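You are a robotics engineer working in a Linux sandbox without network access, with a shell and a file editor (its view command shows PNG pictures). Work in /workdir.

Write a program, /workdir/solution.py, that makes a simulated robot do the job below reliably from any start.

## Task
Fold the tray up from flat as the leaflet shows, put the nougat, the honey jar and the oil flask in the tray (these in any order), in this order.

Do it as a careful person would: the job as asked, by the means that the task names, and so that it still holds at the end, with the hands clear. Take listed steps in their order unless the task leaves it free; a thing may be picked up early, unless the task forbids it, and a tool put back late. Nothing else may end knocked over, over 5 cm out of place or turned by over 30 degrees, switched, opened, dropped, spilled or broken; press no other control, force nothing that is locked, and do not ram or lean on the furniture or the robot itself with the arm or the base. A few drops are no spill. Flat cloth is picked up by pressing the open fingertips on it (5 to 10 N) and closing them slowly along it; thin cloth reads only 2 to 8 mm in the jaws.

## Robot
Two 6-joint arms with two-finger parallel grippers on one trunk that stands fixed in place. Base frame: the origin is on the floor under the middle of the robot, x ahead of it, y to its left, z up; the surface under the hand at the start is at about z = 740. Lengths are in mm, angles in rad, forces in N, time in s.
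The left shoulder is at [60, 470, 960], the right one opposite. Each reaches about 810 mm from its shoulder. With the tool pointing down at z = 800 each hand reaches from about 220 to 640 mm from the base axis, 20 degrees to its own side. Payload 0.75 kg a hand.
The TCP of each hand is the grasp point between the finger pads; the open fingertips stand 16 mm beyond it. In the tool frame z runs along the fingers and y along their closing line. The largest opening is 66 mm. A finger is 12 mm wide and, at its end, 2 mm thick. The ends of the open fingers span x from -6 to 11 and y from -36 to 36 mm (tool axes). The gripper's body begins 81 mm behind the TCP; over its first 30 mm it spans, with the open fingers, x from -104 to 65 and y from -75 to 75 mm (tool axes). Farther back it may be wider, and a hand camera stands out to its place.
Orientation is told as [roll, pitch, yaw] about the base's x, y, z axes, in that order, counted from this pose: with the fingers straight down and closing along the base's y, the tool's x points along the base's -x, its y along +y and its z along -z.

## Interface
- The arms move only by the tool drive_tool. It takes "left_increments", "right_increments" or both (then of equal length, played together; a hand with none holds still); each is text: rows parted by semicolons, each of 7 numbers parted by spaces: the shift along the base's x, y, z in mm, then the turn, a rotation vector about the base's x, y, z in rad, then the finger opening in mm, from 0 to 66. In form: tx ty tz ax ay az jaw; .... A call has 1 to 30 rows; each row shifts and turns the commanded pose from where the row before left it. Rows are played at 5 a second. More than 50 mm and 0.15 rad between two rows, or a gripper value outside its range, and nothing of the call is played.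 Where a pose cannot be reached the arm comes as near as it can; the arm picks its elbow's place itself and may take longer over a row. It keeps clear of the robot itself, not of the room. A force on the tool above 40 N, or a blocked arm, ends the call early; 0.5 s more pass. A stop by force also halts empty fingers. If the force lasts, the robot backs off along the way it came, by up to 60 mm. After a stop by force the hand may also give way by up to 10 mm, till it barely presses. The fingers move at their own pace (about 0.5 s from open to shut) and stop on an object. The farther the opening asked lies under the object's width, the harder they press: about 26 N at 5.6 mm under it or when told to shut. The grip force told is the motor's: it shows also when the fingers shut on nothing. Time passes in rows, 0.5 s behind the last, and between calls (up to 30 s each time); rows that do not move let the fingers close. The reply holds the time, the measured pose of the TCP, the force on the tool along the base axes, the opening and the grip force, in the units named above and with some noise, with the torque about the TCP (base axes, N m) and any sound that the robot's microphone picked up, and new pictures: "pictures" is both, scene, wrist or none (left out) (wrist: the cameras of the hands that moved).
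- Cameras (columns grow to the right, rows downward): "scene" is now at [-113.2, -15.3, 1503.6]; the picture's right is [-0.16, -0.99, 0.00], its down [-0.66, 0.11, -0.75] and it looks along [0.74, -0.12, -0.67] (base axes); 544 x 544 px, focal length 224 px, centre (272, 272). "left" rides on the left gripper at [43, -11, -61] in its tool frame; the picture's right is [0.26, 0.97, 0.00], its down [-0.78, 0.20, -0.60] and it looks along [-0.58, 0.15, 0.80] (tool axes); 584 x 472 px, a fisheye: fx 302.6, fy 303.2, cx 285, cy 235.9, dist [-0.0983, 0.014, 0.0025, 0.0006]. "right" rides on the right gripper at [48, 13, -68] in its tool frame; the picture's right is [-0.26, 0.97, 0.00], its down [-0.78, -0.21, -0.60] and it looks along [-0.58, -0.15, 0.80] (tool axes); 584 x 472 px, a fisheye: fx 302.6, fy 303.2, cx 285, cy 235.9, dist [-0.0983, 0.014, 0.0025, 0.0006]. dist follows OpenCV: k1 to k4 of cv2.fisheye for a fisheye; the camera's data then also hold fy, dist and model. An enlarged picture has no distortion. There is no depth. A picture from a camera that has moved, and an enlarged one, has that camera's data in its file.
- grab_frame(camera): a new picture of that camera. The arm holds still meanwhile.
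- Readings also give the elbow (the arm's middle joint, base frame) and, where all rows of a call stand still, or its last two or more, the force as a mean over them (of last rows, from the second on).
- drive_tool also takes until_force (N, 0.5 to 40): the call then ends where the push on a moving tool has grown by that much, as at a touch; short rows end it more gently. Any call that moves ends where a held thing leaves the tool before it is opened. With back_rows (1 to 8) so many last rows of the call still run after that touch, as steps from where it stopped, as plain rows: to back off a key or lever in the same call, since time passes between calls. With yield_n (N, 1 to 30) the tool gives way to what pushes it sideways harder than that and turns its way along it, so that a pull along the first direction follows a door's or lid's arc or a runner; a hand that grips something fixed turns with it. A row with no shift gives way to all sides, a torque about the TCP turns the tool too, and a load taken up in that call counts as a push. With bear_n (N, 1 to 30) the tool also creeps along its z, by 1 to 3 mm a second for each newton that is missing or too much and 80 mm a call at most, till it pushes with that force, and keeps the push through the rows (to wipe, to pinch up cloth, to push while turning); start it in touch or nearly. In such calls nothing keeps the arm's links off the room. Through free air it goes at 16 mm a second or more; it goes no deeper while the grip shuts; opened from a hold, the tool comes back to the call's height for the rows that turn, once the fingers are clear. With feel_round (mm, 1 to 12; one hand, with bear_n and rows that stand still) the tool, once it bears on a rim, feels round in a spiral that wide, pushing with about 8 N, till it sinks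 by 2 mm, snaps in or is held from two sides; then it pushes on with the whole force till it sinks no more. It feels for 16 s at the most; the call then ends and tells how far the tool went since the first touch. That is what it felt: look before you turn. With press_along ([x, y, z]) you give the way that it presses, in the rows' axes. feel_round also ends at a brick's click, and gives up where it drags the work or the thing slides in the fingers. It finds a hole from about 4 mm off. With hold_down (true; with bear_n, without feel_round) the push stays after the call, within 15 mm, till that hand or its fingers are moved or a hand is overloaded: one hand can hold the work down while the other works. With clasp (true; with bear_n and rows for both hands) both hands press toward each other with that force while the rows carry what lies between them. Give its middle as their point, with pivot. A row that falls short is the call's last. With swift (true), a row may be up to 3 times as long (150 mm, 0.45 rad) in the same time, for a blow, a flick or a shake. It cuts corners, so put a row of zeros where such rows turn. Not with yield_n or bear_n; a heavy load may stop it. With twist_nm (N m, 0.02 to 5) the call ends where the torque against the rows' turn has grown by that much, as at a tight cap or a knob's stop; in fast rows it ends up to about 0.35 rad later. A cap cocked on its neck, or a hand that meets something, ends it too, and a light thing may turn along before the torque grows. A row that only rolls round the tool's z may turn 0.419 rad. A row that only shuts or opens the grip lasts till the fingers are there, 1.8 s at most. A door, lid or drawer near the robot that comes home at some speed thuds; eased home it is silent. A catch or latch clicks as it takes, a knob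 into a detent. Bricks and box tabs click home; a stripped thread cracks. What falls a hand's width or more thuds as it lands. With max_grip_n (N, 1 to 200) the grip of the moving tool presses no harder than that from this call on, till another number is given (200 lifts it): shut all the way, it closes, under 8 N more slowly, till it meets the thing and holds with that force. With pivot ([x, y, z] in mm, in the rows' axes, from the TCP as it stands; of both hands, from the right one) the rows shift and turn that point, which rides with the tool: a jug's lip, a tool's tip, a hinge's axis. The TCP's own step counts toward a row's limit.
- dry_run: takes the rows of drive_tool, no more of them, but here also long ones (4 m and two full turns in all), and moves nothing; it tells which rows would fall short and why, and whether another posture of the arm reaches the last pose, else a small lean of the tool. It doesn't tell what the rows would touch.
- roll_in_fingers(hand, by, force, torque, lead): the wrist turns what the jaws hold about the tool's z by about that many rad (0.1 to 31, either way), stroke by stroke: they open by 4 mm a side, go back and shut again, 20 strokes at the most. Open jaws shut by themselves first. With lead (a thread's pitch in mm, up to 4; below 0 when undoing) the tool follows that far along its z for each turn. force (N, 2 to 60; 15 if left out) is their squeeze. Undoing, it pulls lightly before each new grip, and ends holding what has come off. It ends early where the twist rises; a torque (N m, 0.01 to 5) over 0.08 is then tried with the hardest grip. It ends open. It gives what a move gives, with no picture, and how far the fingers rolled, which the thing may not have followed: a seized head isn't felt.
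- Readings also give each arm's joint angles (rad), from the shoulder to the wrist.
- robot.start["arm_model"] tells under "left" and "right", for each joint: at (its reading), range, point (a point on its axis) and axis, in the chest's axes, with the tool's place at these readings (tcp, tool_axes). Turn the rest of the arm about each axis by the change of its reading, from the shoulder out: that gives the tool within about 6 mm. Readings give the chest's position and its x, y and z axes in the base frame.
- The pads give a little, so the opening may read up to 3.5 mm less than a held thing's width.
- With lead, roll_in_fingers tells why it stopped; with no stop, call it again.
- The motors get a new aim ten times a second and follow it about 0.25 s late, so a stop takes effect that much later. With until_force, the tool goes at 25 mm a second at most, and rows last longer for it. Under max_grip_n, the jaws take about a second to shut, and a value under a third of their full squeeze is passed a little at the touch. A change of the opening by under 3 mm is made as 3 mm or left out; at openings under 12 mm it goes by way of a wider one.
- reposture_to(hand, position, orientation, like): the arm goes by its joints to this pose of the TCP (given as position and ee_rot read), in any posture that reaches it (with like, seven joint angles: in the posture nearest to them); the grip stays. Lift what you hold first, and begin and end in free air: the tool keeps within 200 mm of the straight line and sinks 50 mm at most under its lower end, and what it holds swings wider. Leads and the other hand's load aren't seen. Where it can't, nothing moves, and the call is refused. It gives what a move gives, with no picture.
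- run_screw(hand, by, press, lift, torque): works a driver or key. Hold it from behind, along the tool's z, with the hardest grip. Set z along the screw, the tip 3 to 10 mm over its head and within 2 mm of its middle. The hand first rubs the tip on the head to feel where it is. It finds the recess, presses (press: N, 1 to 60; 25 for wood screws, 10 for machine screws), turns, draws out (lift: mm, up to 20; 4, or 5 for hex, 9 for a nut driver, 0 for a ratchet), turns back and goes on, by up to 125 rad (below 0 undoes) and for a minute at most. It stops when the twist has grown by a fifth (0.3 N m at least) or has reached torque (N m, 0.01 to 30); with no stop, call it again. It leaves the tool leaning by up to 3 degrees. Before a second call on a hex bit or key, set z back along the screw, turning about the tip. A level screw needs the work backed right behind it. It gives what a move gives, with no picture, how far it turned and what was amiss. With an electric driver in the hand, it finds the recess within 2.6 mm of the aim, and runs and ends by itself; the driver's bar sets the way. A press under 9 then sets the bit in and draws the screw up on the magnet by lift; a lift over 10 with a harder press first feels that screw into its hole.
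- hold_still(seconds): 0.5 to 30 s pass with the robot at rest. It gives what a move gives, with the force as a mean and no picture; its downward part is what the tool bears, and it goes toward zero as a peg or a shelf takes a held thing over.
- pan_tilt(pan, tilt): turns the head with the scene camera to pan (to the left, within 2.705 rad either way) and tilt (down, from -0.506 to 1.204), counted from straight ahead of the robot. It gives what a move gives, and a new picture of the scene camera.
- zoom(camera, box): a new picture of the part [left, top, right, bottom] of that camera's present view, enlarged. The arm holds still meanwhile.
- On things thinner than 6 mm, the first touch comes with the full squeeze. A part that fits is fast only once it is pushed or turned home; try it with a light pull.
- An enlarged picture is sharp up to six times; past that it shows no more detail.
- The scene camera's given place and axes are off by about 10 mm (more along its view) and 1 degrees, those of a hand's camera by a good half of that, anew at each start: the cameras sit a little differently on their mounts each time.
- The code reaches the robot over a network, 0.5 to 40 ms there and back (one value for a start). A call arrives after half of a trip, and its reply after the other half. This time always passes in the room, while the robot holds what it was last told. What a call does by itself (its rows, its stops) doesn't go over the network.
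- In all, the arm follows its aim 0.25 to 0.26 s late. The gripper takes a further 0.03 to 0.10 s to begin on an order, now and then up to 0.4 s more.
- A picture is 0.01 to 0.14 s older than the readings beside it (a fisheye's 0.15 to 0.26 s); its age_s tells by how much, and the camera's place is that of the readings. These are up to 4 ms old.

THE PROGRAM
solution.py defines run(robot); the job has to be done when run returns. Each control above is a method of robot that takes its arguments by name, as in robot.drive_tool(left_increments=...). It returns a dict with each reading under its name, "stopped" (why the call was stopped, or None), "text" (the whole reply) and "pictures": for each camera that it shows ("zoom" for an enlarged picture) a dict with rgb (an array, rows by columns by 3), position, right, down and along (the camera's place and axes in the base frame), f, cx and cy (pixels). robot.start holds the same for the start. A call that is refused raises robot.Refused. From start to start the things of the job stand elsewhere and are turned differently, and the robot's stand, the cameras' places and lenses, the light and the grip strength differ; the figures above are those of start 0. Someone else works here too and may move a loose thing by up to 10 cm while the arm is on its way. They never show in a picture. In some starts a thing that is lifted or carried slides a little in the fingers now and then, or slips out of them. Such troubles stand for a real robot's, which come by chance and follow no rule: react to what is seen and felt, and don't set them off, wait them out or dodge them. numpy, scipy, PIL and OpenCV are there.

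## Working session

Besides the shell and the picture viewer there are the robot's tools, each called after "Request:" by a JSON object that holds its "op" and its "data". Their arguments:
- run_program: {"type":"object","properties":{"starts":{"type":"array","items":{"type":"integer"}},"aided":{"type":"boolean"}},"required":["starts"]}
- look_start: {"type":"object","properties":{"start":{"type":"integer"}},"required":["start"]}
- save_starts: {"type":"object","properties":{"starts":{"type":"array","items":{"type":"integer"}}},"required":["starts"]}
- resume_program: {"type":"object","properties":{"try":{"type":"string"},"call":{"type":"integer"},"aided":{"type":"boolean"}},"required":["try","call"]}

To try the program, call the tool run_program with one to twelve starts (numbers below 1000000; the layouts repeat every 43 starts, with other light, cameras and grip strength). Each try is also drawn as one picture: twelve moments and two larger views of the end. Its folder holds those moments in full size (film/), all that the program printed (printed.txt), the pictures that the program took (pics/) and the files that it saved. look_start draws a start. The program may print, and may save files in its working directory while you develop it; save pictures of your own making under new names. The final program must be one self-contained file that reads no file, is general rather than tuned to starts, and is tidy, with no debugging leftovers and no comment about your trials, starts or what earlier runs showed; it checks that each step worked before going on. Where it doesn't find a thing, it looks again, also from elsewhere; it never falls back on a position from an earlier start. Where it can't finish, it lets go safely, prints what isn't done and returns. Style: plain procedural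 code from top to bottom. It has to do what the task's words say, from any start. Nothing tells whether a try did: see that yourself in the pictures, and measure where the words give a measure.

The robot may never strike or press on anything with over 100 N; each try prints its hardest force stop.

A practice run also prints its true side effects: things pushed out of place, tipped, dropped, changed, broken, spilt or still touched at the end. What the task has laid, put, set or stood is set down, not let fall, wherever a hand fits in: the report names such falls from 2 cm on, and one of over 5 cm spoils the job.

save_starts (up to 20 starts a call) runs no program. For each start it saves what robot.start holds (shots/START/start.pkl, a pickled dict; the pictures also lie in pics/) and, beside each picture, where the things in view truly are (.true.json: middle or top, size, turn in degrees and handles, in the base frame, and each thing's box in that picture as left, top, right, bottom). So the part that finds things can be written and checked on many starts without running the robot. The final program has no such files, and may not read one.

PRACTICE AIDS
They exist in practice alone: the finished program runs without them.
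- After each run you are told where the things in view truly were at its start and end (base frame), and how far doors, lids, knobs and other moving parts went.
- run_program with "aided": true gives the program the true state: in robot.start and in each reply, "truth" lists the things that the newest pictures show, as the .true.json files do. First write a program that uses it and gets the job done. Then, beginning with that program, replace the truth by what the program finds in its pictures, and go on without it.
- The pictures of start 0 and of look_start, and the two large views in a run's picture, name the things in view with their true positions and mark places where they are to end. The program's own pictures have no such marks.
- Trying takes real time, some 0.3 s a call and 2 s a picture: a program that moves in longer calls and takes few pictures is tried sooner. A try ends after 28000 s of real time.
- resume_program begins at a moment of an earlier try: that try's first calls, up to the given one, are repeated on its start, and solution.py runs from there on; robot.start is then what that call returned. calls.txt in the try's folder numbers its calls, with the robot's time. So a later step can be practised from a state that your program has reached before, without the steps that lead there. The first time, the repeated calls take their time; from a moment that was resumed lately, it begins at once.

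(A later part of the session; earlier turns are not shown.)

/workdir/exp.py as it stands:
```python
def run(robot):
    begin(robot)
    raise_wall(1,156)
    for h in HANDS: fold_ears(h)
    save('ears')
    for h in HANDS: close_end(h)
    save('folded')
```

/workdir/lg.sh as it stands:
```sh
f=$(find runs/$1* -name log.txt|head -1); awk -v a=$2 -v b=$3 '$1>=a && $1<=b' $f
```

Request:
{"op": "resume_program", "data": {"try": "043_start14", "call": 213, "aided": true}}

```text
start 14: the program ran to its end; ended at 738 s after 373 calls; force stops 0; side effects: none; picture: runs/059_start14/film.png
truly, at the start (base frame, mm): tray middle [375.0, 17.0, 741.0], turned -72.0 degrees; nougat middle [591.0, 193.0, 756.0], turned -134.0 degrees; tray inside top [379.0, 18.0, 743.0], turned -72.0 degrees; honey jar middle [378.0, 412.0, 772.0], turned -175.0 degrees; oil flask middle [362.0, -396.0, 803.0], turned -42.0 degrees; tray front wall middle [287.0, -12.0, 741.0], turned to 0.0 degrees (shut 90.0, open 0.0); tray right front ear middle [333.0, -149.0, 741.0], turned to 0.0 degrees (shut 90.0, open 0.0); tray left wall top middle [321.0, 183.0, 741.0], turned to 0.0 degrees (shut 90.0, open 0.0); tray left inner wall middle [312.0, 211.0, 741.0], turned to 0.0 degrees (shut 90.0, open 0.0); tray left outer wall middle [330.0, 155.0, 741.0], turned to 0.0 degrees (shut 90.0, open 0.0); tray left front ear middle [243.0, 126.0, 741.0], turned to 0.0 degrees (shut 90.0, open 0.0); tray right outer wall middle [421.0, -121.0, 741.0], turned to 0.0 degrees (shut 90.0, open 0.0); tray right wall top middle [430.0, -149.0, 741.0], turned to 0.0 degrees (shut 90.0, open 0.0); tray left back ear middle [418.0, 183.0, 741.0], turned to 0.0 degrees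 (shut 90.0, open 0.0); tray right inner wall middle [439.0, -177.0, 741.0], turned to 0.0 degrees (shut 90.0, open 0.0); tray right back ear middle [508.0, -92.0, 741.0], turned to 0.0 degrees (shut 90.0, open 0.0)
truly, at the end (base frame, mm): tray middle [390.0, 16.0, 741.0], turned -87.0 degrees; nougat middle [591.0, 193.0, 756.0], turned -134.0 degrees; tray inside top [394.0, 17.0, 743.0], turned -87.0 degrees; honey jar middle [378.0, 412.0, 772.0], turned -175.0 degrees; oil flask middle [362.0, -396.0, 803.0], turned -42.0 degrees; tray back wall middle [456.0, 19.0, 768.0], turned to 91.3 degrees (shut 90.0, open 0.0); tray left wall top middle [385.0, 132.0, 795.0], turned to 85.6 degrees (shut 90.0, open 0.0); tray left back ear middle [422.0, 133.0, 766.0], turned to 89.6 degrees (shut 90.0, open 0.0); tray left inner wall middle [385.0, 128.0, 769.0], turned to 93.6 degrees (shut 90.0, open 0.0); tray left outer wall middle [385.0, 135.0, 768.0], turned to 89.5 degrees (shut 90.0, open 0.0); tray right wall top middle [395.0, -99.0, 795.0], turned to 81.9 degrees (shut 90.0, open 0.0); tray right front ear middle [358.0, -100.0, 767.0], turned to 89.6 degrees (shut 90.0, open 0.0); tray left front ear middle [348.0, 130.0, 767.0], turned to 89.6 degrees (shut 90.0, open 0.0); tray right outer wall middle [396.0, -102.0, 768.0], turned to 89.5 degrees (shut 90.0, open 0.0); tray right inner wall middle [395.0, -95.0, 769.0], turned to 97.2 degrees (shut 90.0, open 0.0); tray front wall middle [324.0, 14.0, 768.0], turned to 89.3 degrees (shut 90.0, open 0.0)
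truly, parts that move: tray front wall turns from 90 (shut) to 0 (open) degrees: 0 at the start, 0 to 142.5 on the way, 89.3 at the end; tray right front ear turns from 90 (shut) to 0 (open) degrees: 0 at the start, -17.9 to 150.3 on the way, 89.6 at the end; tray left wall top turns from 90 (shut) to 0 (open) degrees: 0 at the start, 0 to 99.1 on the way, 85.6 at the end; tray left inner wall turns from 90 (shut) to 0 (open) degrees: 0 at the start, 0 to 109.3 on the way, 93.6 at the end; tray left outer wall turns from 90 (shut) to 0 (open) degrees: 0 at the start, -0.1 to 90.5 on the way, 89.5 at the end; tray left front ear turns from 90 (shut) to 0 (open) degrees: 0 at the start, -17.9 to 149.5 on the way, 89.6 at the end; tray right outer wall turns from 90 (shut) to 0 (open) degrees: 0 at the start, -0.1 to 90.5 on the way, 89.5 at the end; tray right wall top turns from 90 (shut) to 0 (open) degrees: 0 at the start, 0 to 99.7 on the way, 81.9 at the end
N=-18 | tray 386 0 91 
back #246 t274 tip [-24  89  85] F [ 0  0 -5] w 52.3 N=85 LN=-6 RN=-6 | tray 386 1 92 
cracked #261 t300 tip [111  11  18] F [4 2 2] w 29.0 LN=97 | tray 387 2 91 
ironed g1.2 #268 t315 tip [78 54 31] F [4 4 2] w 24.6 N=90 LN=149 | tray 387 2 91 
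ear #274 t322  N=81 LN=88 | tray 387 2 91 
cracked #281 t332 tip [113 -14  21] F [3 4 2] w 28.6 LF=94 | tray 387 2 91 
ironed g1.0 #288 t348 tip [ 82 -60  32] F [-1 -6 -4] w 26.1 F=84 LF=146 | tray 387 2 92 
ear #294 t354  F=75 LF=86 | tray 387 2 92 
cracked #308 t380 tip [-111    6   18] F [-4  3  3] w 28.3 N=82 RN=97 | tray 387 0 91 
ironed g1.3 #315 t395 tip [-77  55  32] F [-3  2  1] w 24.4 N=89 RN=150 | tray 387 0 91 
ear #321 t401  N=82 RN=88 | tray 387 0 91 
cracked #326 t410 tip [-115   -9   18] F [-4  5  1] w 29.1 F=73 RN=92 RF=91 | tray 387 0 91 
ironed g0.6 #333 t427 tip [-82 -58  31] F [ 0  0 -3] w 26.1 F=86 RN=88 RF=146 | tray 387 0 91 
ear #339 t433  F=75 RF=84 | tray 387 0 91 
CHECKPOINT ears 341
held #359 t459 tip [-39 -66  28] F [ 2 -2 20] w 2.0 F=91 | tray 386 2 92 
loose #381 t486  Li=8 | tray 386 2 92 
shape [48.  1.  8.] : #397 t517  LF=88 Lo=48 Lt=1 Li=10 | tray 385 1 92 
  # 412 row 3 (left hand): the held thing left the tool; the commanded pose is now
roll 158 #416 t538 tip [108   0  22] F [4 5 3] w 22.8 N=86 LN=90 LF=90 Lo=90 Lt=99 Li=59 | tray 386 0 92 
tilt 5 g26 #419 t542 tip [122  -1  20] F [-3 -3  4] w 8.8 N=85 Lt=71 Li=109 | tray 388 -2 92 
  # 425 heard: click, click
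rocked g27 #428 t549 tip [114  -1  19] F [ 5  3 25] w 9.4 N=87 Lt=82 Li=98 | tray 387 -1 92 
shape [ 89.  78. 101.] : #436 t556  Li=97 | tray 387 -1 92 
seated #450 t571 tip [114   2  56] F [-3 -3 29] w 60.2 Lt=86 Li=94 | tray 386 0 92 
shape [ 89.  78. 101.] : #455 t578   | tray 385 1 92 
held #481 t611 tip [ 42 -67  26] F [-4 -3 22] w 2.0  | tray 394 14 92 
loose #505 t639  Ri=6 | tray 393 14 92 
shape [47.  2.  9.] : #520 t669  RF=88 Ro=48 Rt=1 Ri=9 | tray 393 15 92 
roll 158 #541 t692 tip [-107   -2   25] F [-3  2  2] w 23.4 RN=90 RF=90 Ro=90 Rt=99 Ri=56 | tray 393 16 92 
tilt 5 g27 #544 t695 tip [-122   -2   24] F [-2  0 10] w 8.8 Rt=70 Ri=110 | tray 394 17 92 
  # 550 heard: click, click
rocked g27 #553 t702 tip [-113   -2   23] F [-3  2 26] w 9.5 Rt=82 Ri=99 | tray 394 17 92 
shape [ 94.  78. 101.] : #561 t710  N=89 Ri=98 | tray 394 17 92 
seated #576 t725 tip [-111   23   21] F [ 8 -4 16] w 58.9  | tray 393 17 92 
shape [ 90.  78. 101.] : #581 t732   | tray 393 17 92 
CHECKPOINT folded 586
```

```bash
cd /workdir && sh lg.sh 059 456 481 | cut -c1-140; sh lg.sh 059 562 576 | cut -c1-140
```

```text
456 ease_off r n2 aim -39 -67 29 err 8.8 -7.2 11.5 rot -0.9 -1.8 -0.5 F 0 0 -2 0 0 -0| -2 2 -2 jaw 0 2.0 27 
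457 ease_off r n2 aim -39 -67 29 err 10.1 -8.2 13.3 rot -1.1 -2.0 -0.5 F 0 0 0 | -1 2 -4 jaw 6 5.9 0 
458 let_go r n3 aim -39 -67 32 err 13.2 -12.5 23.6 rot -1.8 -2.4 -0.9 F 0 0 0 | 0 1 -4 jaw 31 30.8 0 
459 rise r n5 aim -26 -79 100 err 5.7 -4.2 10.9 rot -0.4 -0.9 0.3 F 0 0 0 | 3 -4 -4 jaw 31 30.8 0 
460 stand_back r n11 aim -200 0 200 err 2.6 -5.1 13.8 rot -1.7 1.3 -0.3 F 0 0 0 | 5 -6 -1 jaw 31 30.8 0 
461 hold_wall l n18 aim 65 -67 98 err 2.2 2.5 -5.5 rot 1.8 -0.1 -0.3 F 0 0 0 | 5 6 0 jaw 66 66.0 0 
462 hold_base r n8 aim -45 0 100 err -3.4 3.8 2.2 rot -0.4 1.4 -0.0 F 0 0 0 | -5 5 0 jaw 0 0.0 21 
463 hold_down r n5 aim -45 0 14 err -1.0 0.2 -1.1 rot -0.0 -0.3 -0.3 F 0 0 0 | 1 -1 2 jaw 0 0.0 21 
464 hold_down r n4 aim -46 0 2 err -0.0 -0.4 0.6 rot -0.0 -0.1 -0.0 F 0 0 -8 0 0 0| -2 1 13 jaw 0 0.0 21 
465 hold_down r n1 aim -46 -0 3 err 0.1 0.1 -0.1 rot -0.1 -0.1 0.0 F 0 0 -25 0 0 10| 1 -2 20 jaw 0 0.0 21 
466 hold_down r n1 aim -46 -0 3 err 0.1 0.1 -0.2 rot -0.0 -0.2 -0.1 F 0 0 -25 0 0 7| 3 -4 22 jaw 0 0.0 22 
467 hold_down r n1 aim -46 -0 3 err 0.2 -0.0 -0.3 rot -0.0 -0.3 -0.1 F 0 0 -25 0 0 4| 6 -5 26 jaw 0 0.0 21 
470 hold_wall l n6 aim 40 -66 28 err 2.1 2.0 -3.8 rot 0.8 -0.2 0.1 F 0 0 0 | 6 6 2 jaw 66 66.0 0 
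471 hold_wall l n1 aim 40 -66 28 err -1.4 -1.6 0.2 rot -0.2 0.2 -0.4 F 0 0 0 | 3 3 -0 jaw 66 66.0 0 
472 hold_wall l n1 aim 40 -66 28 err -2.1 -2.6 -0.0 rot -0.4 0.3 0.1 F 0 0 0 | -5 -7 -2 jaw 66 66.0 0 
473 hold_wall l n1 aim 40 -66 28 err -0.5 -1.0 -1.2 rot -0.1 -0.1 0.1 F 0 0 0 | -6 -6 -3 jaw 66 66.0 0 
474 hold_wall l n10 aim 40 -68 27 err 2.3 0.6 -0.4 rot 0.5 -0.4 0.5 F 0 0 0 | -5 -5 -0 jaw 0 2.0 27 
475 lean_on l n1 aim 42 -67 26 err -0.0 0.0 0.0 rot 0.0 0.2 0.3 F 0 0 -22 -1 -0 15| -8 -8 1 jaw 0 2.0 27 
476 lean_on l n1 aim 42 -67 26 err -0.0 0.1 0.0 rot -0.1 0.2 0.3 F 0 0 -22 -2 -2 8| -10 -9 6 jaw 0 2.0 27 
477 lean_on l n1 aim 42 -67 26 err 0.0 0.1 -0.0 rot -0.4 0.4 0.5 F 0 0 -22 -5 -5 1| -8 -7 9 jaw 0 2.0 27 
478 lean_on l n1 aim 42 -67 26 err 0.1 0.1 -0.0 rot -0.4 0.4 0.5 F 0 0 -22 -7 -6 -6| -6 -5 14 jaw 0 2.0 28 
479 lean_on l n1 aim 42 -67 26 err 0.0 -0.1 -0.1 rot -0.5 0.4 0.6 F 0 0 -22 -7 -7 -13| -5 -5 25 jaw 0 2.0 27 
480 rise r n7 aim -47 4 100 err -2.3 2.2 -9.0 rot 0.7 0.6 -0.1 F 0 0 0 | 0 1 -3 jaw 0 0.0 21 
562 seat_tabs r n18 aim -112 0 100 err -2.5 3.2 1.9 rot 2.5 -0.3 -0.2 F 0 0 0 | -6 6 1 jaw 60 59.5 0 
565 seat_tabs r n4 aim -112 0 65 err 1.4 -1.5 4.6 rot -0.0 0.1 0.5 F 0 0 0 | 1 -1 3 jaw 60 59.5 0 
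566 seat_tabs r n1 aim -112 0 65 err -0.3 0.5 -2.7 rot -0.1 -0.1 -0.1 F 0 0 0 | 2 -2 1 jaw 60 59.5 0 
567 seat_tabs r n1 aim -112 0 65 err -1.0 1.5 -1.6 rot 0.2 0.2 -0.0 F 0 0 0 | -3 3 -2 jaw 60 59.5 0 
568 seat_tabs r n1 aim -112 0 65 err 0.9 -0.5 1.2 rot -0.0 -0.1 0.1 F 0 0 0 | -4 3 -1 jaw 60 59.5 0 
569 seat_tabs r n4 aim -111 -1 56 err -4.3 3.8 -9.1 rot 0.8 0.9 -0.1 F 0 0 -8 0 0 0| 0 -1 2 jaw 60 59.5 0 
570 seat_tabs r n1 aim -115 3 47 err 0.2 4.6 -8.3 rot 0.4 0.4 0.2 F 0 0 -28 0 0 13| 8 -6 10 jaw 60 59.3 0 
571 seat_tabs r n1 aim -115 3 47 err 1.2 8.0 -12.6 rot 0.9 0.5 0.3 F 0 0 -28 1 -1 6| 6 -3 11 jaw 60 59.1 0 
572 seat_tabs r n1 aim -115 3 47 err 2.6 15.2 -21.2 rot 1.5 1.0 0.6 F 0 0 -28 1 -1 -1| 10 -5 9 jaw 60 59.3 0 
573 seat_tabs r n1 aim -115 3 47 err 3.5 18.2 -24.2 rot 1.7 1.3 0.7 F 0 0 -28 4 -2 -8| 14 -6 11 jaw 60 59.4 0 
574 seat_tabs r n1 aim -115 3 47 err 3.8 19.3 -25.7 rot 2.0 1.3 0.8 F 0 0 -28 8 -4 -15| 7 -4 17 jaw 60 59.0 0 
```

```bash
cd /workdir && ls && wc -l src/* dev.py exp.py && cat mk.sh && cat src/a_geometry.py
```

```text
__pycache__
dev.py
exp.py
lg.sh
mk.sh
mont.py
old
pics
runs
shots
solution.py
src
start0
summ.py
t1.py
t2.py
t3.py
t4.py
t5.py
t6.py
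tl.py
tmp
  127 src/a_geometry.py
  282 src/b_estimate.py
  213 src/c_arms.py
  215 src/f_walls.py
  234 src/g_ends.py
   64 dev.py
    7 exp.py
 1142 total
cat src/[a-y]_*.py dev.py exp.py > solution.py
if [ -n "$1" ]; then echo "SAVED='$(base64 -w0 $(find runs/$1* -name $2.pkl | head -1))'" >> solution.py; fi
python3 -m py_compile solution.py
"""Fold a roll-end card tray from its flat blank and stand the nougat, the honey jar and the oil flask in it.

Lengths are in mm. The tray's frame has u along its length (to the robot's left), v across it (toward the robot)
and z up from the table. One running estimate holds the arms' joint offsets, the cameras' mounts, the tray's place
and the angles of its twelve creases; every look at the tray's outline refines it.
"""
import re
from types import SimpleNamespace

import cv2
import numpy as np
from scipy.spatial.transform import Rotation

LEFT, RIGHT = "left", "right"
HANDS = (LEFT, RIGHT)
SIDE = {LEFT: 1, RIGHT: -1}
OTHER = {LEFT: RIGHT, RIGHT: LEFT}
TABLE_Z = 740.0
TABLE = (np.array([0, 0, TABLE_Z]), np.eye(3))
DOWN = np.diag([-1.0, 1.0, -1.0])
OPEN = 66.0
TIP = np.array([2.5, 0.0, 16.0])
CORNER = np.array([7.65, 0.0, 16.0])

S = SimpleNamespace()


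class Trouble(Exception):
    """A step did not work and could not be put right."""


# ---------------------------------------------------------------- geometry

def spin(vector):
    angle = np.linalg.norm(vector)
    x, y, z = np.asarray(vector, float) / (angle + 1e-12)
    k = np.array([[0, -z, y], [z, 0, -x], [-y, x, 0]])
    return np.eye(3) + np.sin(angle) * k + (1 - np.cos(angle)) * k @ k


def spin_of(matrix):
    return Rotation.from_matrix(matrix).as_rotvec()


def about(axis, degrees):
    return spin(np.eye(3)[axis] * np.radians(degrees))


def orthonormal(matrix):
    u, _, v = np.linalg.svd(matrix)
    return u @ v


def unit(vector):
    vector = np.asarray(vector, float)
    return vector / (np.linalg.norm(vector, axis=-1, keepdims=True) + 1e-9)


def project(picture, points, place, axes):
    q = (np.asarray(points, float) - place) @ axes
    if picture.get("model") == "fisheye":
        r = np.hypot(q[..., 0], q[..., 1]) + 1e-9
        angle = np.minimum(np.arctan2(r, q[..., 2]), 2.0)
        scale = angle * np.polyval([*picture["dist"][::-1], 1], angle ** 2) / r
    else:
        scale = 1 / np.maximum(q[..., 2], 1e-3)
    return np.stack([picture["cx"] + picture["f"] * scale * q[..., 0],
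                     picture["cy"] + picture.get("fy", picture["f"]) * scale * q[..., 1]], -1)


def sample(image, pixels):
    pixels = np.asarray(pixels, np.float32)
    return cv2.remap(image, pixels[..., 0], pixels[..., 1], cv2.INTER_LINEAR, borderMode=cv2.BORDER_CONSTANT)


def stated_camera(picture):
    axes = np.array([picture["right"], picture["down"], picture["along"]], float).T
    return np.array(picture["position"], float), orthonormal(axes)


# ---------------------------------------------------------------- the arms' kinematics

JOINTS = [0, 1, 3, 4, 5, 6]


def arm_model(hand):
    told, chest = S.reply["arm_model"][hand], np.array([0, 0, 960.0])
    return SimpleNamespace(at=np.array(told["at"])[JOINTS], points=np.array(told["point"])[JOINTS] + chest,
                           axes=unit(np.array(told["axis"])[JOINTS]), limits=np.array(told["range"])[JOINTS],
                           tcp=np.array(told["tcp"]) + chest, tool=orthonormal(np.array(told["tool_axes"]).T))


def forward(hand, q):
    """The tool's place, its axes and its Jacobian at the joint angles q."""
    arm = S.arm[hand]
    turn, shift, points, axes = np.eye(3), np.zeros(3), [], []
    for point, axis, angle in zip(arm.points, arm.axes, q - arm.at):
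        points.append(turn @ point + shift)
        axes.append(turn @ axis)
        step = spin(axis * angle)
        shift, turn = shift + turn @ (point - step @ point), turn @ step
    place = turn @ arm.tcp + shift
    return place, turn @ arm.tool, np.vstack([np.cross(axes, place - np.array(points)).T, np.transpose(axes)])


def inverse(hand, place, axes, q):
    weight = np.array([1, 1, 1, 200, 200, 200.0])
    for _ in range(30):
        p, r, jacobian = forward(hand, q)
        error = np.r_[place - p, spin_of(axes @ r.T)] * weight
        if np.linalg.norm(error) < 0.01:
            break
        jacobian = jacobian * weight[:, None]
        step = np.linalg.solve(jacobian.T @ jacobian + np.eye(6), jacobian.T @ error)
        q = q + step * min(1, 0.4 / (abs(step).max() + 1e-12))
    return q


def read_pose(hand):
    turn = Rotation.from_euler("xyz", S.reply[hand + "_ee_rot"]).as_matrix()
    return np.array(S.reply[hand + "_position"], float), turn @ DOWN


def read_joints(hand):
    return inverse(hand, *read_pose(hand), np.array(S.reply[hand + "_joint angles"])[JOINTS])
```

```bash
cd /workdir && cat src/b_estimate.py
```

```text
# ---------------------------------------------------------------- the card

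CARD = 3.0
HALF_LENGTH, HALF_WIDTH, WALL_HEIGHT, EAR_ROOT = 118.2, 66.5, 53.2, 114.9
WALL = {1: 0, -1: 1}
EAR = {(1, 1): 2, (1, -1): 3, (-1, 1): 4, (-1, -1): 5}
END = {1: 6, -1: 9}
BASE = 12


def blank_panels():
    """For each panel its outline in the flat, its parent, a point on its crease and the crease's axis."""
    panels = []
    for side in WALL:
        outline = [(-EAR_ROOT, 66.5), (EAR_ROOT, 66.5), (EAR_ROOT, 119.7), (-EAR_ROOT, 119.7)]
        panels.append((np.array(outline) * [1, side], BASE, (0, HALF_WIDTH * side, 1.5), (side, 0, 0)))
    for end, side in EAR:
        outline = [(EAR_ROOT, 69.3), (173, 69.3), (176.5, 73), (176.5, 101), (152, 114.5), (EAR_ROOT, 117.5)]
        panels.append((np.array(outline) * [end, side], WALL[side], (EAR_ROOT * end, 0, 1.5), (0, -end, 0)))
    for end, first in END.items():
        strips = ((HALF_LENGTH, 171.4, 68, 68), (171.4, 178.1, 64, 64), (178.1, 229, 63.8, 61))
        for (near, far, a, b), parent in zip(strips, (BASE, first, first + 1)):
            outline = [(near, -a), (far, -b), (far, b), (near, a)]
            panels.append((np.array(outline) * [end, 1], parent, (near * end, 0, 1.5), (0, -end, 0)))
    corners = np.array([(-1, -1), (1, -1), (1, 1), (-1, 1)]) * [HALF_LENGTH, HALF_WIDTH]
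    return panels + [(corners, BASE, (0, 0, 0), (0, 0, 0))]


def rim_points(panels):
    """Points along all panels' edges: their panel, their place in the flat and their outward normal."""
    owners, points, normals = [], [], []
    for index, (outline, *_) in enumerate(panels):
        for a, b in zip(outline, np.roll(outline, -1, 0)):
            normal = unit([a[1] - b[1], b[0] - a[0], 0])
            normal *= np.sign(normal[:2] @ (a - outline.mean(0)))
            count = max(1, int(np.linalg.norm(b - a) / 5))
            for p in a + np.outer(np.arange(count) + 0.5, b - a) / count:
                if not (abs(p[0]) > 228.9 and 20 < abs(p[1]) < 50):
                    owners.append(index)
                    points.append([*p, 0])
                    normals.append(normal)
    return np.array(owners), np.array(points), np.array(normals)


PANELS = blank_panels()
RIM = rim_points(PANELS)


def panel_frames(angles):
    turns, shifts = np.tile(np.eye(3), (13, 1, 1)), np.zeros((13, 3))
    for index, (_, parent, crease, axis) in enumerate(PANELS[:BASE]):
        fold = spin(np.radians(angles[index]) * np.array(axis))
        turns[index] = turns[parent] @ fold
        shifts[index] = shifts[parent] + turns[parent] @ (crease - fold @ crease)
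    return turns, shifts


def folded(frames, owners, points):
    return np.einsum("nij,nj->ni", frames[0][owners], points) + frames[1][owners]


def card_mask(picture, place, axes, angles, scale=2):
    """Where a camera at this pose in the tray's frame would see the card's faces."""
    mask = np.zeros(np.array(picture["rgb"].shape[:2]) * scale, np.uint8)
    share = np.linspace(0, 1, 10, endpoint=False)[None, :, None]
    for (outline, *_), turn, shift in zip(PANELS, *panel_frames(angles)):
        flat = (outline[:, None] * (1 - share) + np.roll(outline, -1, 0)[:, None] * share).reshape(-1, 2)
        face = CARD * ((place - shift) @ turn[:, 2] > CARD / 2)
        pixels = project(picture, np.c_[flat, np.full(len(flat), face)] @ turn.T + shift, place, axes)
        cv2.fillPoly(mask, [np.round(((np.clip(pixels, -3000, 3000) + 0.5) * scale - 0.5) * 8).astype(np.int32)],
                     1, shift=3)
    return mask


def silhouette(picture, place, axes, angles):
    """The rim points that should show against the table: panel, place in the flat, pixel, outward normal."""
    frames = panel_frames(angles)
    owners, points, normals = RIM
    faces = ((place - frames[1]) * frames[0][:, :, 2]).sum(1) > CARD / 2
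    points = points + np.outer(faces[owners], [0, 0, CARD])
    pixels, along, beyond = (project(picture, folded(frames, owners, points + step), place, axes)
                             for step in (0, np.cross(normals, [0, 0, 1.0]), normals))
    outward = unit((along - pixels)[:, ::-1] * [-1, 1])
    outward *= np.sign(((beyond - pixels) * outward).sum(1))[:, None]
    probes = pixels[:, None] + outward[:, None] * np.array([-4, -2, 2, 5, 9])[:, None]
    covered = sample(card_mask(picture, place, axes, angles), probes * 2 + 0.5)
    keep = (covered == [1, 1, 0, 0, 0]).all(1) & (pixels > 4).all(1)
    keep &= (pixels < np.array(picture["rgb"].shape[1::-1]) - 4).all(1)
    return owners[keep], points[keep], pixels[keep], outward[keep]


def card_edges(image, pixels, outward, reach):
    """How far along each normal pale card gives way to brown wood, and whether it does."""
    steps = np.arange(-reach - 4, reach + 4.1, 0.5)
    colours = sample(image, pixels[:, None] + outward[:, None] * steps[:, None])
    inside, outside = colours[:, :-16], colours[:, 16:]
    fall = colours[:, 6:-10, 2] - colours[:, 10:-6, 2]
    fits = (outside[..., 0] > 1.45 * outside[..., 2]) & (outside[..., 0] > 25)
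    fits &= (inside[..., 2] > 0.6 * inside[..., 0]) & (inside[..., 2] > 1.6 * outside[..., 2])
    rows, best = np.arange(len(pixels)), (fall * fits).argmax(1)
    found = ((fall * fits)[rows, best] > 12) & (best > 0) & (best < fall.shape[1] - 1)
    before, peak, after = (fall[rows, np.clip(best + k, 0, fall.shape[1] - 1)] for k in (-1, 0, 1))
    fine = np.clip((before - after) / np.minimum(before - 2 * peak + after, -1e-3) / 2, -1, 1)
    return steps[8:-8][best] + fine / 2, found


def fit_card(picture, place, axes, angles, spread):
    """Refine the camera's pose in the tray's frame and the creases' angles on the card's outline.

    Gives their 18 corrections, these corrections' covariance and the panels of the edge points that agree.
    """
    image = cv2.GaussianBlur(picture["rgb"].astype(np.float32), (0, 0), 0.8)
    nudges = np.diag([0.1] * 3 + [1e-3] * 3 + [0.1] * 12)
    prior, change, reach = np.linalg.inv(spread), np.zeros(18), None

    def across(c):
        seen = project(picture, folded(panel_frames(angles + c[6:]), owners, points),
                       place + c[:3], spin(c[3:6]) @ axes)
        return ((seen - pixels) * outward).sum(1)

    for _ in range(12):
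        owners, points, pixels, outward = silhouette(picture, place + change[:3], spin(change[3:6]) @ axes,
                                                     angles + change[6:])
        if len(owners) < 10:
            break
        slopes = np.stack([across(change + nudge) / nudge.sum() for nudge in nudges], 1)
        doubt = 3 * np.sqrt(((slopes @ spread) * slopes).sum(1)) + 3
        last = reach == 3
        reach = max(3, int(min(doubt.max(), 48) if reach is None else reach * 0.65))
        offsets, found = card_edges(image, pixels, outward, reach)
        found &= abs(offsets) < doubt + 3
        width, start = max(0.7, reach / 4), change
        for _ in range(4):
            misses = slopes @ (change - start) - offsets
            weights = found / (1 + (misses / width) ** 2) / (2 * width) ** 2
            posterior = np.linalg.inv(prior + slopes.T @ (slopes * weights[:, None]))
            change = change - posterior @ (slopes.T @ (weights * misses) + prior @ change)
        if last:
            return change, posterior, owners[found & (abs(misses) < 1.5)]
    return np.zeros(18), spread, np.zeros(0, int)


# ---------------------------------------------------------------- the running estimate

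OFFSETS = {LEFT: slice(0, 6), RIGHT: slice(12, 18)}
MOUNT = {LEFT: slice(6, 12), RIGHT: slice(18, 24), "scene": slice(24, 30)}
TRAY, ANGLES = slice(30, 33), slice(33, 45)


def start_estimate():
    arm = [0.02, 0.015, 0.015, 0.05, 0.04, 0.05] + [8.0] * 3 + [0.01] * 3
    S.x = np.zeros(45)
    S.cov = np.diag(np.square(arm + arm + [10.0] * 3 + [0.02] * 3 + [20, 20, 0.1] + [0.1] * 12))
    S.mount = {}
    for hand in HANDS:
        (place, axes), (tcp, tool) = stated_camera(S.reply["pictures"][hand]), read_pose(hand)
        S.mount[hand] = (tool.T @ (place - tcp), tool.T @ axes)


def assume(indices, values, doubt):
    """Forget what is known of these entries of the estimate and take these values for them."""
    indices = np.arange(len(S.x))[indices]
    S.x[indices] = values
    S.cov[indices], S.cov[:, indices] = 0, 0
    S.cov[indices, indices] = np.square(doubt)


def crease(index):
    return ANGLES.start + index


def tray_may_have_moved(shift=3.0, turn=0.02):
    S.cov[TRAY, TRAY] += np.diag([shift, shift, turn]) ** 2


def tray_frame(x=None):
    along, left, yaw = (S.x if x is None else x)[TRAY]
    return np.array([along, left, TABLE_Z]), spin([0, 0, yaw])


def camera_pose(picture, x=None):
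    x = S.x if x is None else x
    name = picture["camera"]
    mount = x[MOUNT[name]]
    if name == "scene":
        place, axes = stated_camera(picture)
        return place + mount[:3], spin(mount[3:]) @ axes
    tcp, tool, _ = forward(name, picture["joints"] + x[OFFSETS[name]])
    lens = TIP + spin(mount[3:]) @ (S.mount[name][0] + mount[:3] - TIP)
    return tcp + tool @ lens, tool @ spin(mount[3:]) @ S.mount[name][1]


def camera_over_tray(picture, x=None):
    (place, axes), (origin, turn) = camera_pose(picture, x), tray_frame(x)
    return turn.T @ (place - origin), turn.T @ axes


def learn_from(picture):
    """Update the estimate from the card's outline; gives the panels of the edge points that agree."""
    place, axes = camera_over_tray(picture)
    slopes = np.zeros((18, len(S.x)))
    slopes[6:, ANGLES] = np.eye(12)
    for index, nudge in enumerate(np.eye(len(S.x))[:ANGLES.start] * 1e-4):
        p, a = camera_over_tray(picture, S.x + nudge)
        slopes[:6, index] = np.r_[p - place, spin_of(a @ axes.T)] / 1e-4
    spread = slopes @ S.cov @ slopes.T + np.diag(np.square([0.5] * 3 + [0.003] * 3 + [0.1] * 12))
    change, posterior, agreeing = fit_card(picture, place, axes, S.x[ANGLES], spread)
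    if len(agreeing) >= 20:
        gain = S.cov @ slopes.T @ np.linalg.inv(spread)
        S.x, S.cov = S.x + gain @ change, S.cov - gain @ (spread - posterior) @ gain.T
    return agreeing


def card_or_wood(rgb):
    """For each pixel 1 where it shows pale card, -1 where it shows wood, and 0 elsewhere."""
    red, _, blue = cv2.GaussianBlur(rgb.astype(np.float32), (0, 0), 1).transpose(2, 0, 1)
    pale = blue > 0.62 * red
    pale &= red > 0.42 * np.percentile(red, 98)
    return pale * 1.0 - ((red > 1.7 * blue) & (red > 25))


def recognise(picture, first, shapes, doubt):
    """Take that one of several shapes of the creases from the first on which covers card best and leaves wood bare."""
    signs, (place, axes), angles, scores = card_or_wood(picture["rgb"]), camera_over_tray(picture), S.x[ANGLES].copy(), []
    shapes = np.array(shapes, float).reshape(len(shapes), -1)
    indices = first + np.arange(shapes.shape[1])
    for shape in shapes:
        angles[indices] = shape
        scores.append((signs * card_mask(picture, place, axes, angles, 1)).sum())
    scores[0] += 250
    DEBUG('recognise', first, np.round(np.array(scores) - scores[0]))
    assume(crease(indices), shapes[np.argmax(scores)], doubt)
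    learn_from(picture)
    return S.x[crease(indices)]


def fingertip_outline():
    """Points on the open fingertips' outline in the tool's frame, their tangents and a point inside each finger."""
    rows = []
    for side in (1, -1):
        inner = np.array([-2.65, side * 33.5, 16])
        for start, tangent, lengths in ((inner, [-0.31, side * 0.08, -1], np.arange(2, 26, 2.0)),
                                        (inner, [1.0, 0, 0], np.arange(1.5, 9, 0.8)),
                                        (inner + [10.3, side * 1.8, 0], [0.2, side * 0.46, -1], np.arange(2, 26, 2.0))):
            rows += [(start + length * np.array(tangent), tangent, [2.5, side * 36, 4]) for length in lengths]
    return np.array(rows).transpose(1, 0, 2)


def learn_mount(picture):
    """Find a hand camera's place on its gripper from the dark open fingertips against the card."""
    hand = picture["camera"]
    place, axes = S.mount[hand]
    points, tangents, inside = fingertip_outline()
    image = cv2.GaussianBlur(np.log(picture["rgb"][..., 0].astype(np.float32) + 10), (0, 0), 0.7)
    pixels = project(picture, points, place, axes)
    outward = unit((project(picture, points + tangents / 2, place, axes) - pixels)[:, ::-1] * [-1, 1])
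    outward *= np.sign(((pixels - project(picture, inside, place, axes)) * outward).sum(1))[:, None]
    grid = np.stack(np.meshgrid(*[np.arange(-21, 21.1, 1.4)] * 3), -1).reshape(-1, 3)
    tried = project(picture, points[None, ::2] - grid[:, None], place, axes)
    contrast = sample(image, tried + 2.5 * outward[::2]) - sample(image, tried - 2.5 * outward[::2])
    shift = grid[np.clip(contrast, -0.3, 0.5).sum(1).argmax()]
    for reach in (5, 3, 2):
        pixels, steps = project(picture, points, place + shift, axes), np.arange(-reach - 1, reach + 1.1, 0.25)
        light = np.exp(sample(image, pixels[:, None] + outward[:, None] * steps[:, None]))
        rise = light[:, 8:] - light[:, :-8]
        offsets = steps[4:-4][rise.argmax(1)]
        found = (rise.max(1) > 10) & (abs(offsets) < reach)
        slopes = np.stack([((project(picture, points, place + shift + nudge, axes) - pixels) * outward).sum(1) / 0.1
                           for nudge in np.eye(3) * 0.1], 1)
        change = np.zeros(3)
        for _ in range(4):
            weights = found / (1 + (slopes @ change - offsets) ** 2)
            change = np.linalg.solve(slopes.T @ (slopes * weights[:, None]) + np.eye(3), slopes.T @ (weights * offsets))
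        shift = shift + change
    if (found & (abs(slopes @ change - offsets) < 1)).sum() < 30:
        return False
    assume(np.arange(3) + MOUNT[hand].start, shift + MOUNT_BIAS, 0.6)
    return True


MOUNT_BIAS = np.array([-0.3, 0.0, 0.6])
```

```bash
cd /workdir && cat src/c_arms.py
```

```text
# ---------------------------------------------------------------- moving the arms

DEADBAND = np.array([2.2, 11.0, 6.8, 2.7, 3.2, 2.5]) / 1000
STIFFNESS = np.array([78, 275, 255, 65, 160, 40.0]) * 1000
NO_FORCE = np.zeros(3)


def start_arms():
    """An arm's order is the joint angles it is to reach, plus what it takes to beat friction and to press."""
    S.carrying, S.clicks = False, 0
    S.arm = {hand: arm_model(hand) for hand in HANDS}
    S.order = {hand: SimpleNamespace(q=read_joints(hand), slack=np.zeros(6), load=np.zeros(6), extra=np.zeros(6),
                                     force=NO_FORCE, trim=NO_FORCE, jaw=OPEN) for hand in HANDS}


def settle(hand, free=False):
    """Take the place where the arm has come to rest for its aim."""
    order, q = S.order[hand], read_joints(hand)
    beyond = order.q + order.slack + order.load + order.extra - q
    order.q, order.slack, order.extra = q, np.clip(beyond, -DEADBAND, DEADBAND), np.zeros(6)
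    order.load, order.force = (np.zeros(6), NO_FORCE) if free else (beyond - order.slack, order.force)


def insist(hand):
    """Keep up the push with which the arm has come to rest, so that its next move makes good what it fell short."""
    order, q = S.order[hand], read_joints(hand)
    order.q, order.extra = q, order.extra + order.q - q


def pose_at(hand, q, point=TIP, frame=None):
    origin, turn = frame or tray_frame()
    place, axes, _ = forward(hand, q + S.x[OFFSETS[hand]])
    return turn.T @ (place + axes @ point - origin), turn.T @ axes


def where(hand, point=TIP, frame=None):
    return pose_at(hand, read_joints(hand), point, frame)


def aimed(hand, point=TIP, frame=None):
    return pose_at(hand, S.order[hand].q, point, frame)


def goal(at=None, axes=None, jaw=None, force=None, rows=1):
    return SimpleNamespace(at=at, axes=axes, jaw=jaw, force=force, rows=rows)


def joint_path(hand, goals, point, step, frame):
    """For each row on the way through these goals: the joint angles, the opening and the force to press with."""
    origin, turn = frame or tray_frame()
    order, offsets, path = S.order[hand], S.x[OFFSETS[hand]], []
    (at, axes), jaw, force, q = aimed(hand, point, frame), order.jaw, turn.T @ order.force, order.q
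    for target in goals:
        shift = np.zeros(3) if target.at is None else target.at - at
        twist = np.zeros(3) if target.axes is None else spin_of(target.axes @ axes.T)
        gain = np.zeros(3) if target.force is None else target.force - force
        jaw = jaw if target.jaw is None else float(np.clip(target.jaw, 0, OPEN))
        count = int(max(target.rows, np.ceil(np.linalg.norm(shift) / step), np.ceil(np.linalg.norm(twist) / 0.09)))
        for _ in range(count):
            at, axes, force = at + shift / count, spin(twist / count) @ axes, force + gain / count
            q = inverse(hand, origin + turn @ (at - axes @ point), turn @ axes, q + offsets) - offsets
            path.append((q, jaw, turn @ force))
    return path


def increments(hand, path, point):
    order, rows = S.order[hand], []
    place, axes, _ = forward(hand, order.q + order.slack + order.load + order.extra)
    for q, jaw, force in path:
        _, tool, jacobian = forward(hand, q)
        order.slack = np.clip(order.slack + 12 * (q - order.q), -DEADBAND, DEADBAND)
        order.trim = order.trim * min(1, np.linalg.norm(force) / (np.linalg.norm(order.force) + 1e-6))
        push = force + order.trim
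        order.load = jacobian.T @ np.r_[push, np.cross(tool @ point, push)] / STIFFNESS
        order.q, order.jaw, order.force = q, jaw, force
        order.extra = order.extra * (1 if np.linalg.norm(force) > 0.01 else 0.5)
        p, r, _ = forward(hand, q + order.slack + order.load + order.extra)
        rows.append(np.r_[p - place, spin_of(r @ axes.T), jaw])
        place, axes = p, r
    return np.array(rows)


def play(paths, points, options):
    """Send the hands along their paths; tells how many steps were played before a stop."""
    rows = {hand: increments(hand, path, points[hand]) for hand, path in paths.items()}
    parts = np.max([np.linalg.norm(r[:, :6].reshape(-1, 2, 3), axis=2) / [45, 0.14] for r in rows.values()], (0, 2))
    parts = parts.astype(int) + 1
    rows = {hand: np.repeat(np.c_[r[:, :6] / parts[:, None], r[:, 6]], parts, 0) for hand, r in rows.items()}
    for first in range(0, parts.sum(), 30):
        texts = {hand + "_increments": "; ".join(" ".join("%.5f" % value for value in row) for row in r[first:first + 30])
                 for hand, r in rows.items()}
        listen(S.robot.drive_tool(**texts, **options))
        if S.reply["stopped"]:
            for hand in paths:
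                settle(hand, free=True)
                S.order[hand].slack = np.zeros(6)
            row = re.search(r"row (\d+)", S.reply["stopped"])
            return np.searchsorted(np.cumsum(parts), first + (int(row[1]) if row else 1))
    return len(parts)


def drive(ways, points, step, frame=None, **options):
    """Play the hands' goals together, past a stop for card that leaves the jaws; tells whether nothing else stopped them."""
    paths = {hand: joint_path(hand, goals, points[hand], step, frame) for hand, goals in ways.items()}
    count, done = max(len(path) for path in paths.values()), 0
    for _ in range(4):
        done += play({hand: (path + path[-1:] * count)[done:count] for hand, path in paths.items()}, points, options)
        if S.carrying or "left the tool" not in (S.reply["stopped"] or ""):
            break
    return not S.reply["stopped"]


def listen(reply):
    S.reply = reply
    S.clicks += reply["text"].lower().count("click")


def wait(seconds=0.5):
    listen(S.robot.hold_still(seconds=seconds))


def work(hand, goals, point=TIP, step=6, frame=None, **options):
    """Move one hand that may be touching something."""
    return drive({hand: goals}, {hand: point}, step, frame, **options)


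def travel(hand, goals, point=TIP, step=25, frame=None, **options):
    """Move one hand that ends in free air."""
    done = work(hand, goals, point, step, frame, **options)
    settle(hand, free=True)
    return done


def travel_both(ways, points, step=25, frame=None):
    done = drive(ways, points, step, frame)
    for hand in ways:
        settle(hand, free=True)
    return done


def arrive(hand, at, axes, point=TIP, within=1.5, frame=None):
    """Bring a free hand to a pose in as many corrections as it takes."""
    for _ in range(4):
        travel(hand, [goal(at, axes)], point, 12, frame)
        if np.linalg.norm(where(hand, point, frame)[0] - at) < within or np.linalg.norm(felt(hand)) > 18:
            break


def feel(hand):
    """Trim the push of a hand that bears on the table by what it reads; tells whether it was about right."""
    order = S.order[hand]
    excess = felt(hand) + order.force
    sideways = excess[:2] * max(0, 1 - 6 / (np.linalg.norm(excess[:2]) + 1e-9))
    order.trim = np.clip(order.trim + np.clip(np.r_[0.5 * sideways, 0.8 * excess[2]], -7, 7), -25, 25)
    return abs(excess[2]) < 2.5 and np.linalg.norm(sideways) < 4


def bear(points):
    for _ in range(5):
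        if all([feel(hand) for hand in points]):
            break
        drive({hand: [goal()] for hand in points}, points, 4)


def press(points, newtons, height=CARD):
    """Set the fingertips, which hover just above the card, down on it and bear on it."""
    drive({hand: [goal(np.r_[aimed(hand, point)[0][:2], height - 1], rows=2), goal(force=[0, 0, -0.3 * newtons])]
           for hand, point in points.items()}, points, 4)
    for hand in points:
        settle(hand)
        S.order[hand].force, S.order[hand].trim = np.array([0, 0, -newtons]), np.array([0, 0, 0.7 * newtons])
    bear(points)


def rise(hand, height, jaw=None, frame=None):
    settle(hand)
    at = aimed(hand, frame=frame)[0]
    travel(hand, [goal(force=NO_FORCE), goal(at + [0, 0, 6], rows=2),
                  goal(np.r_[at[:2], max(height, at[2] + 6)], jaw=jaw)], frame=frame)


def leaning(toward, degrees, yaw=0):
    """Tool axes in the tray's frame: closing along u, turned by yaw, its top leaning toward a direction."""
    return spin(np.cross([0, 0, 1], unit([*toward, 0])) * np.radians(degrees)) @ about(2, yaw - 90) @ DOWN


def fingertip(axes, toward, gap=OPEN):
    """The low corner of that fingertip which lies farther along a direction."""
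    return CORNER + [0, np.sign(axes[:, 1] @ toward) * (gap / 2 + 0.5), 0]


def felt(hand):
    return np.array(S.reply[hand + "_wrist_force"])


def width(hand):
    return S.reply[hand + "_width"]


def photograph(camera):
    wait()
    reply = S.robot.grab_frame(camera=camera)
    S.clicks += reply["text"].lower().count("click")
    picture = dict(reply["pictures"][camera], camera=camera)
    if camera in HANDS:
        picture["joints"] = read_joints(camera)
    return picture


def look(camera):
    return learn_from(photograph(camera))
```

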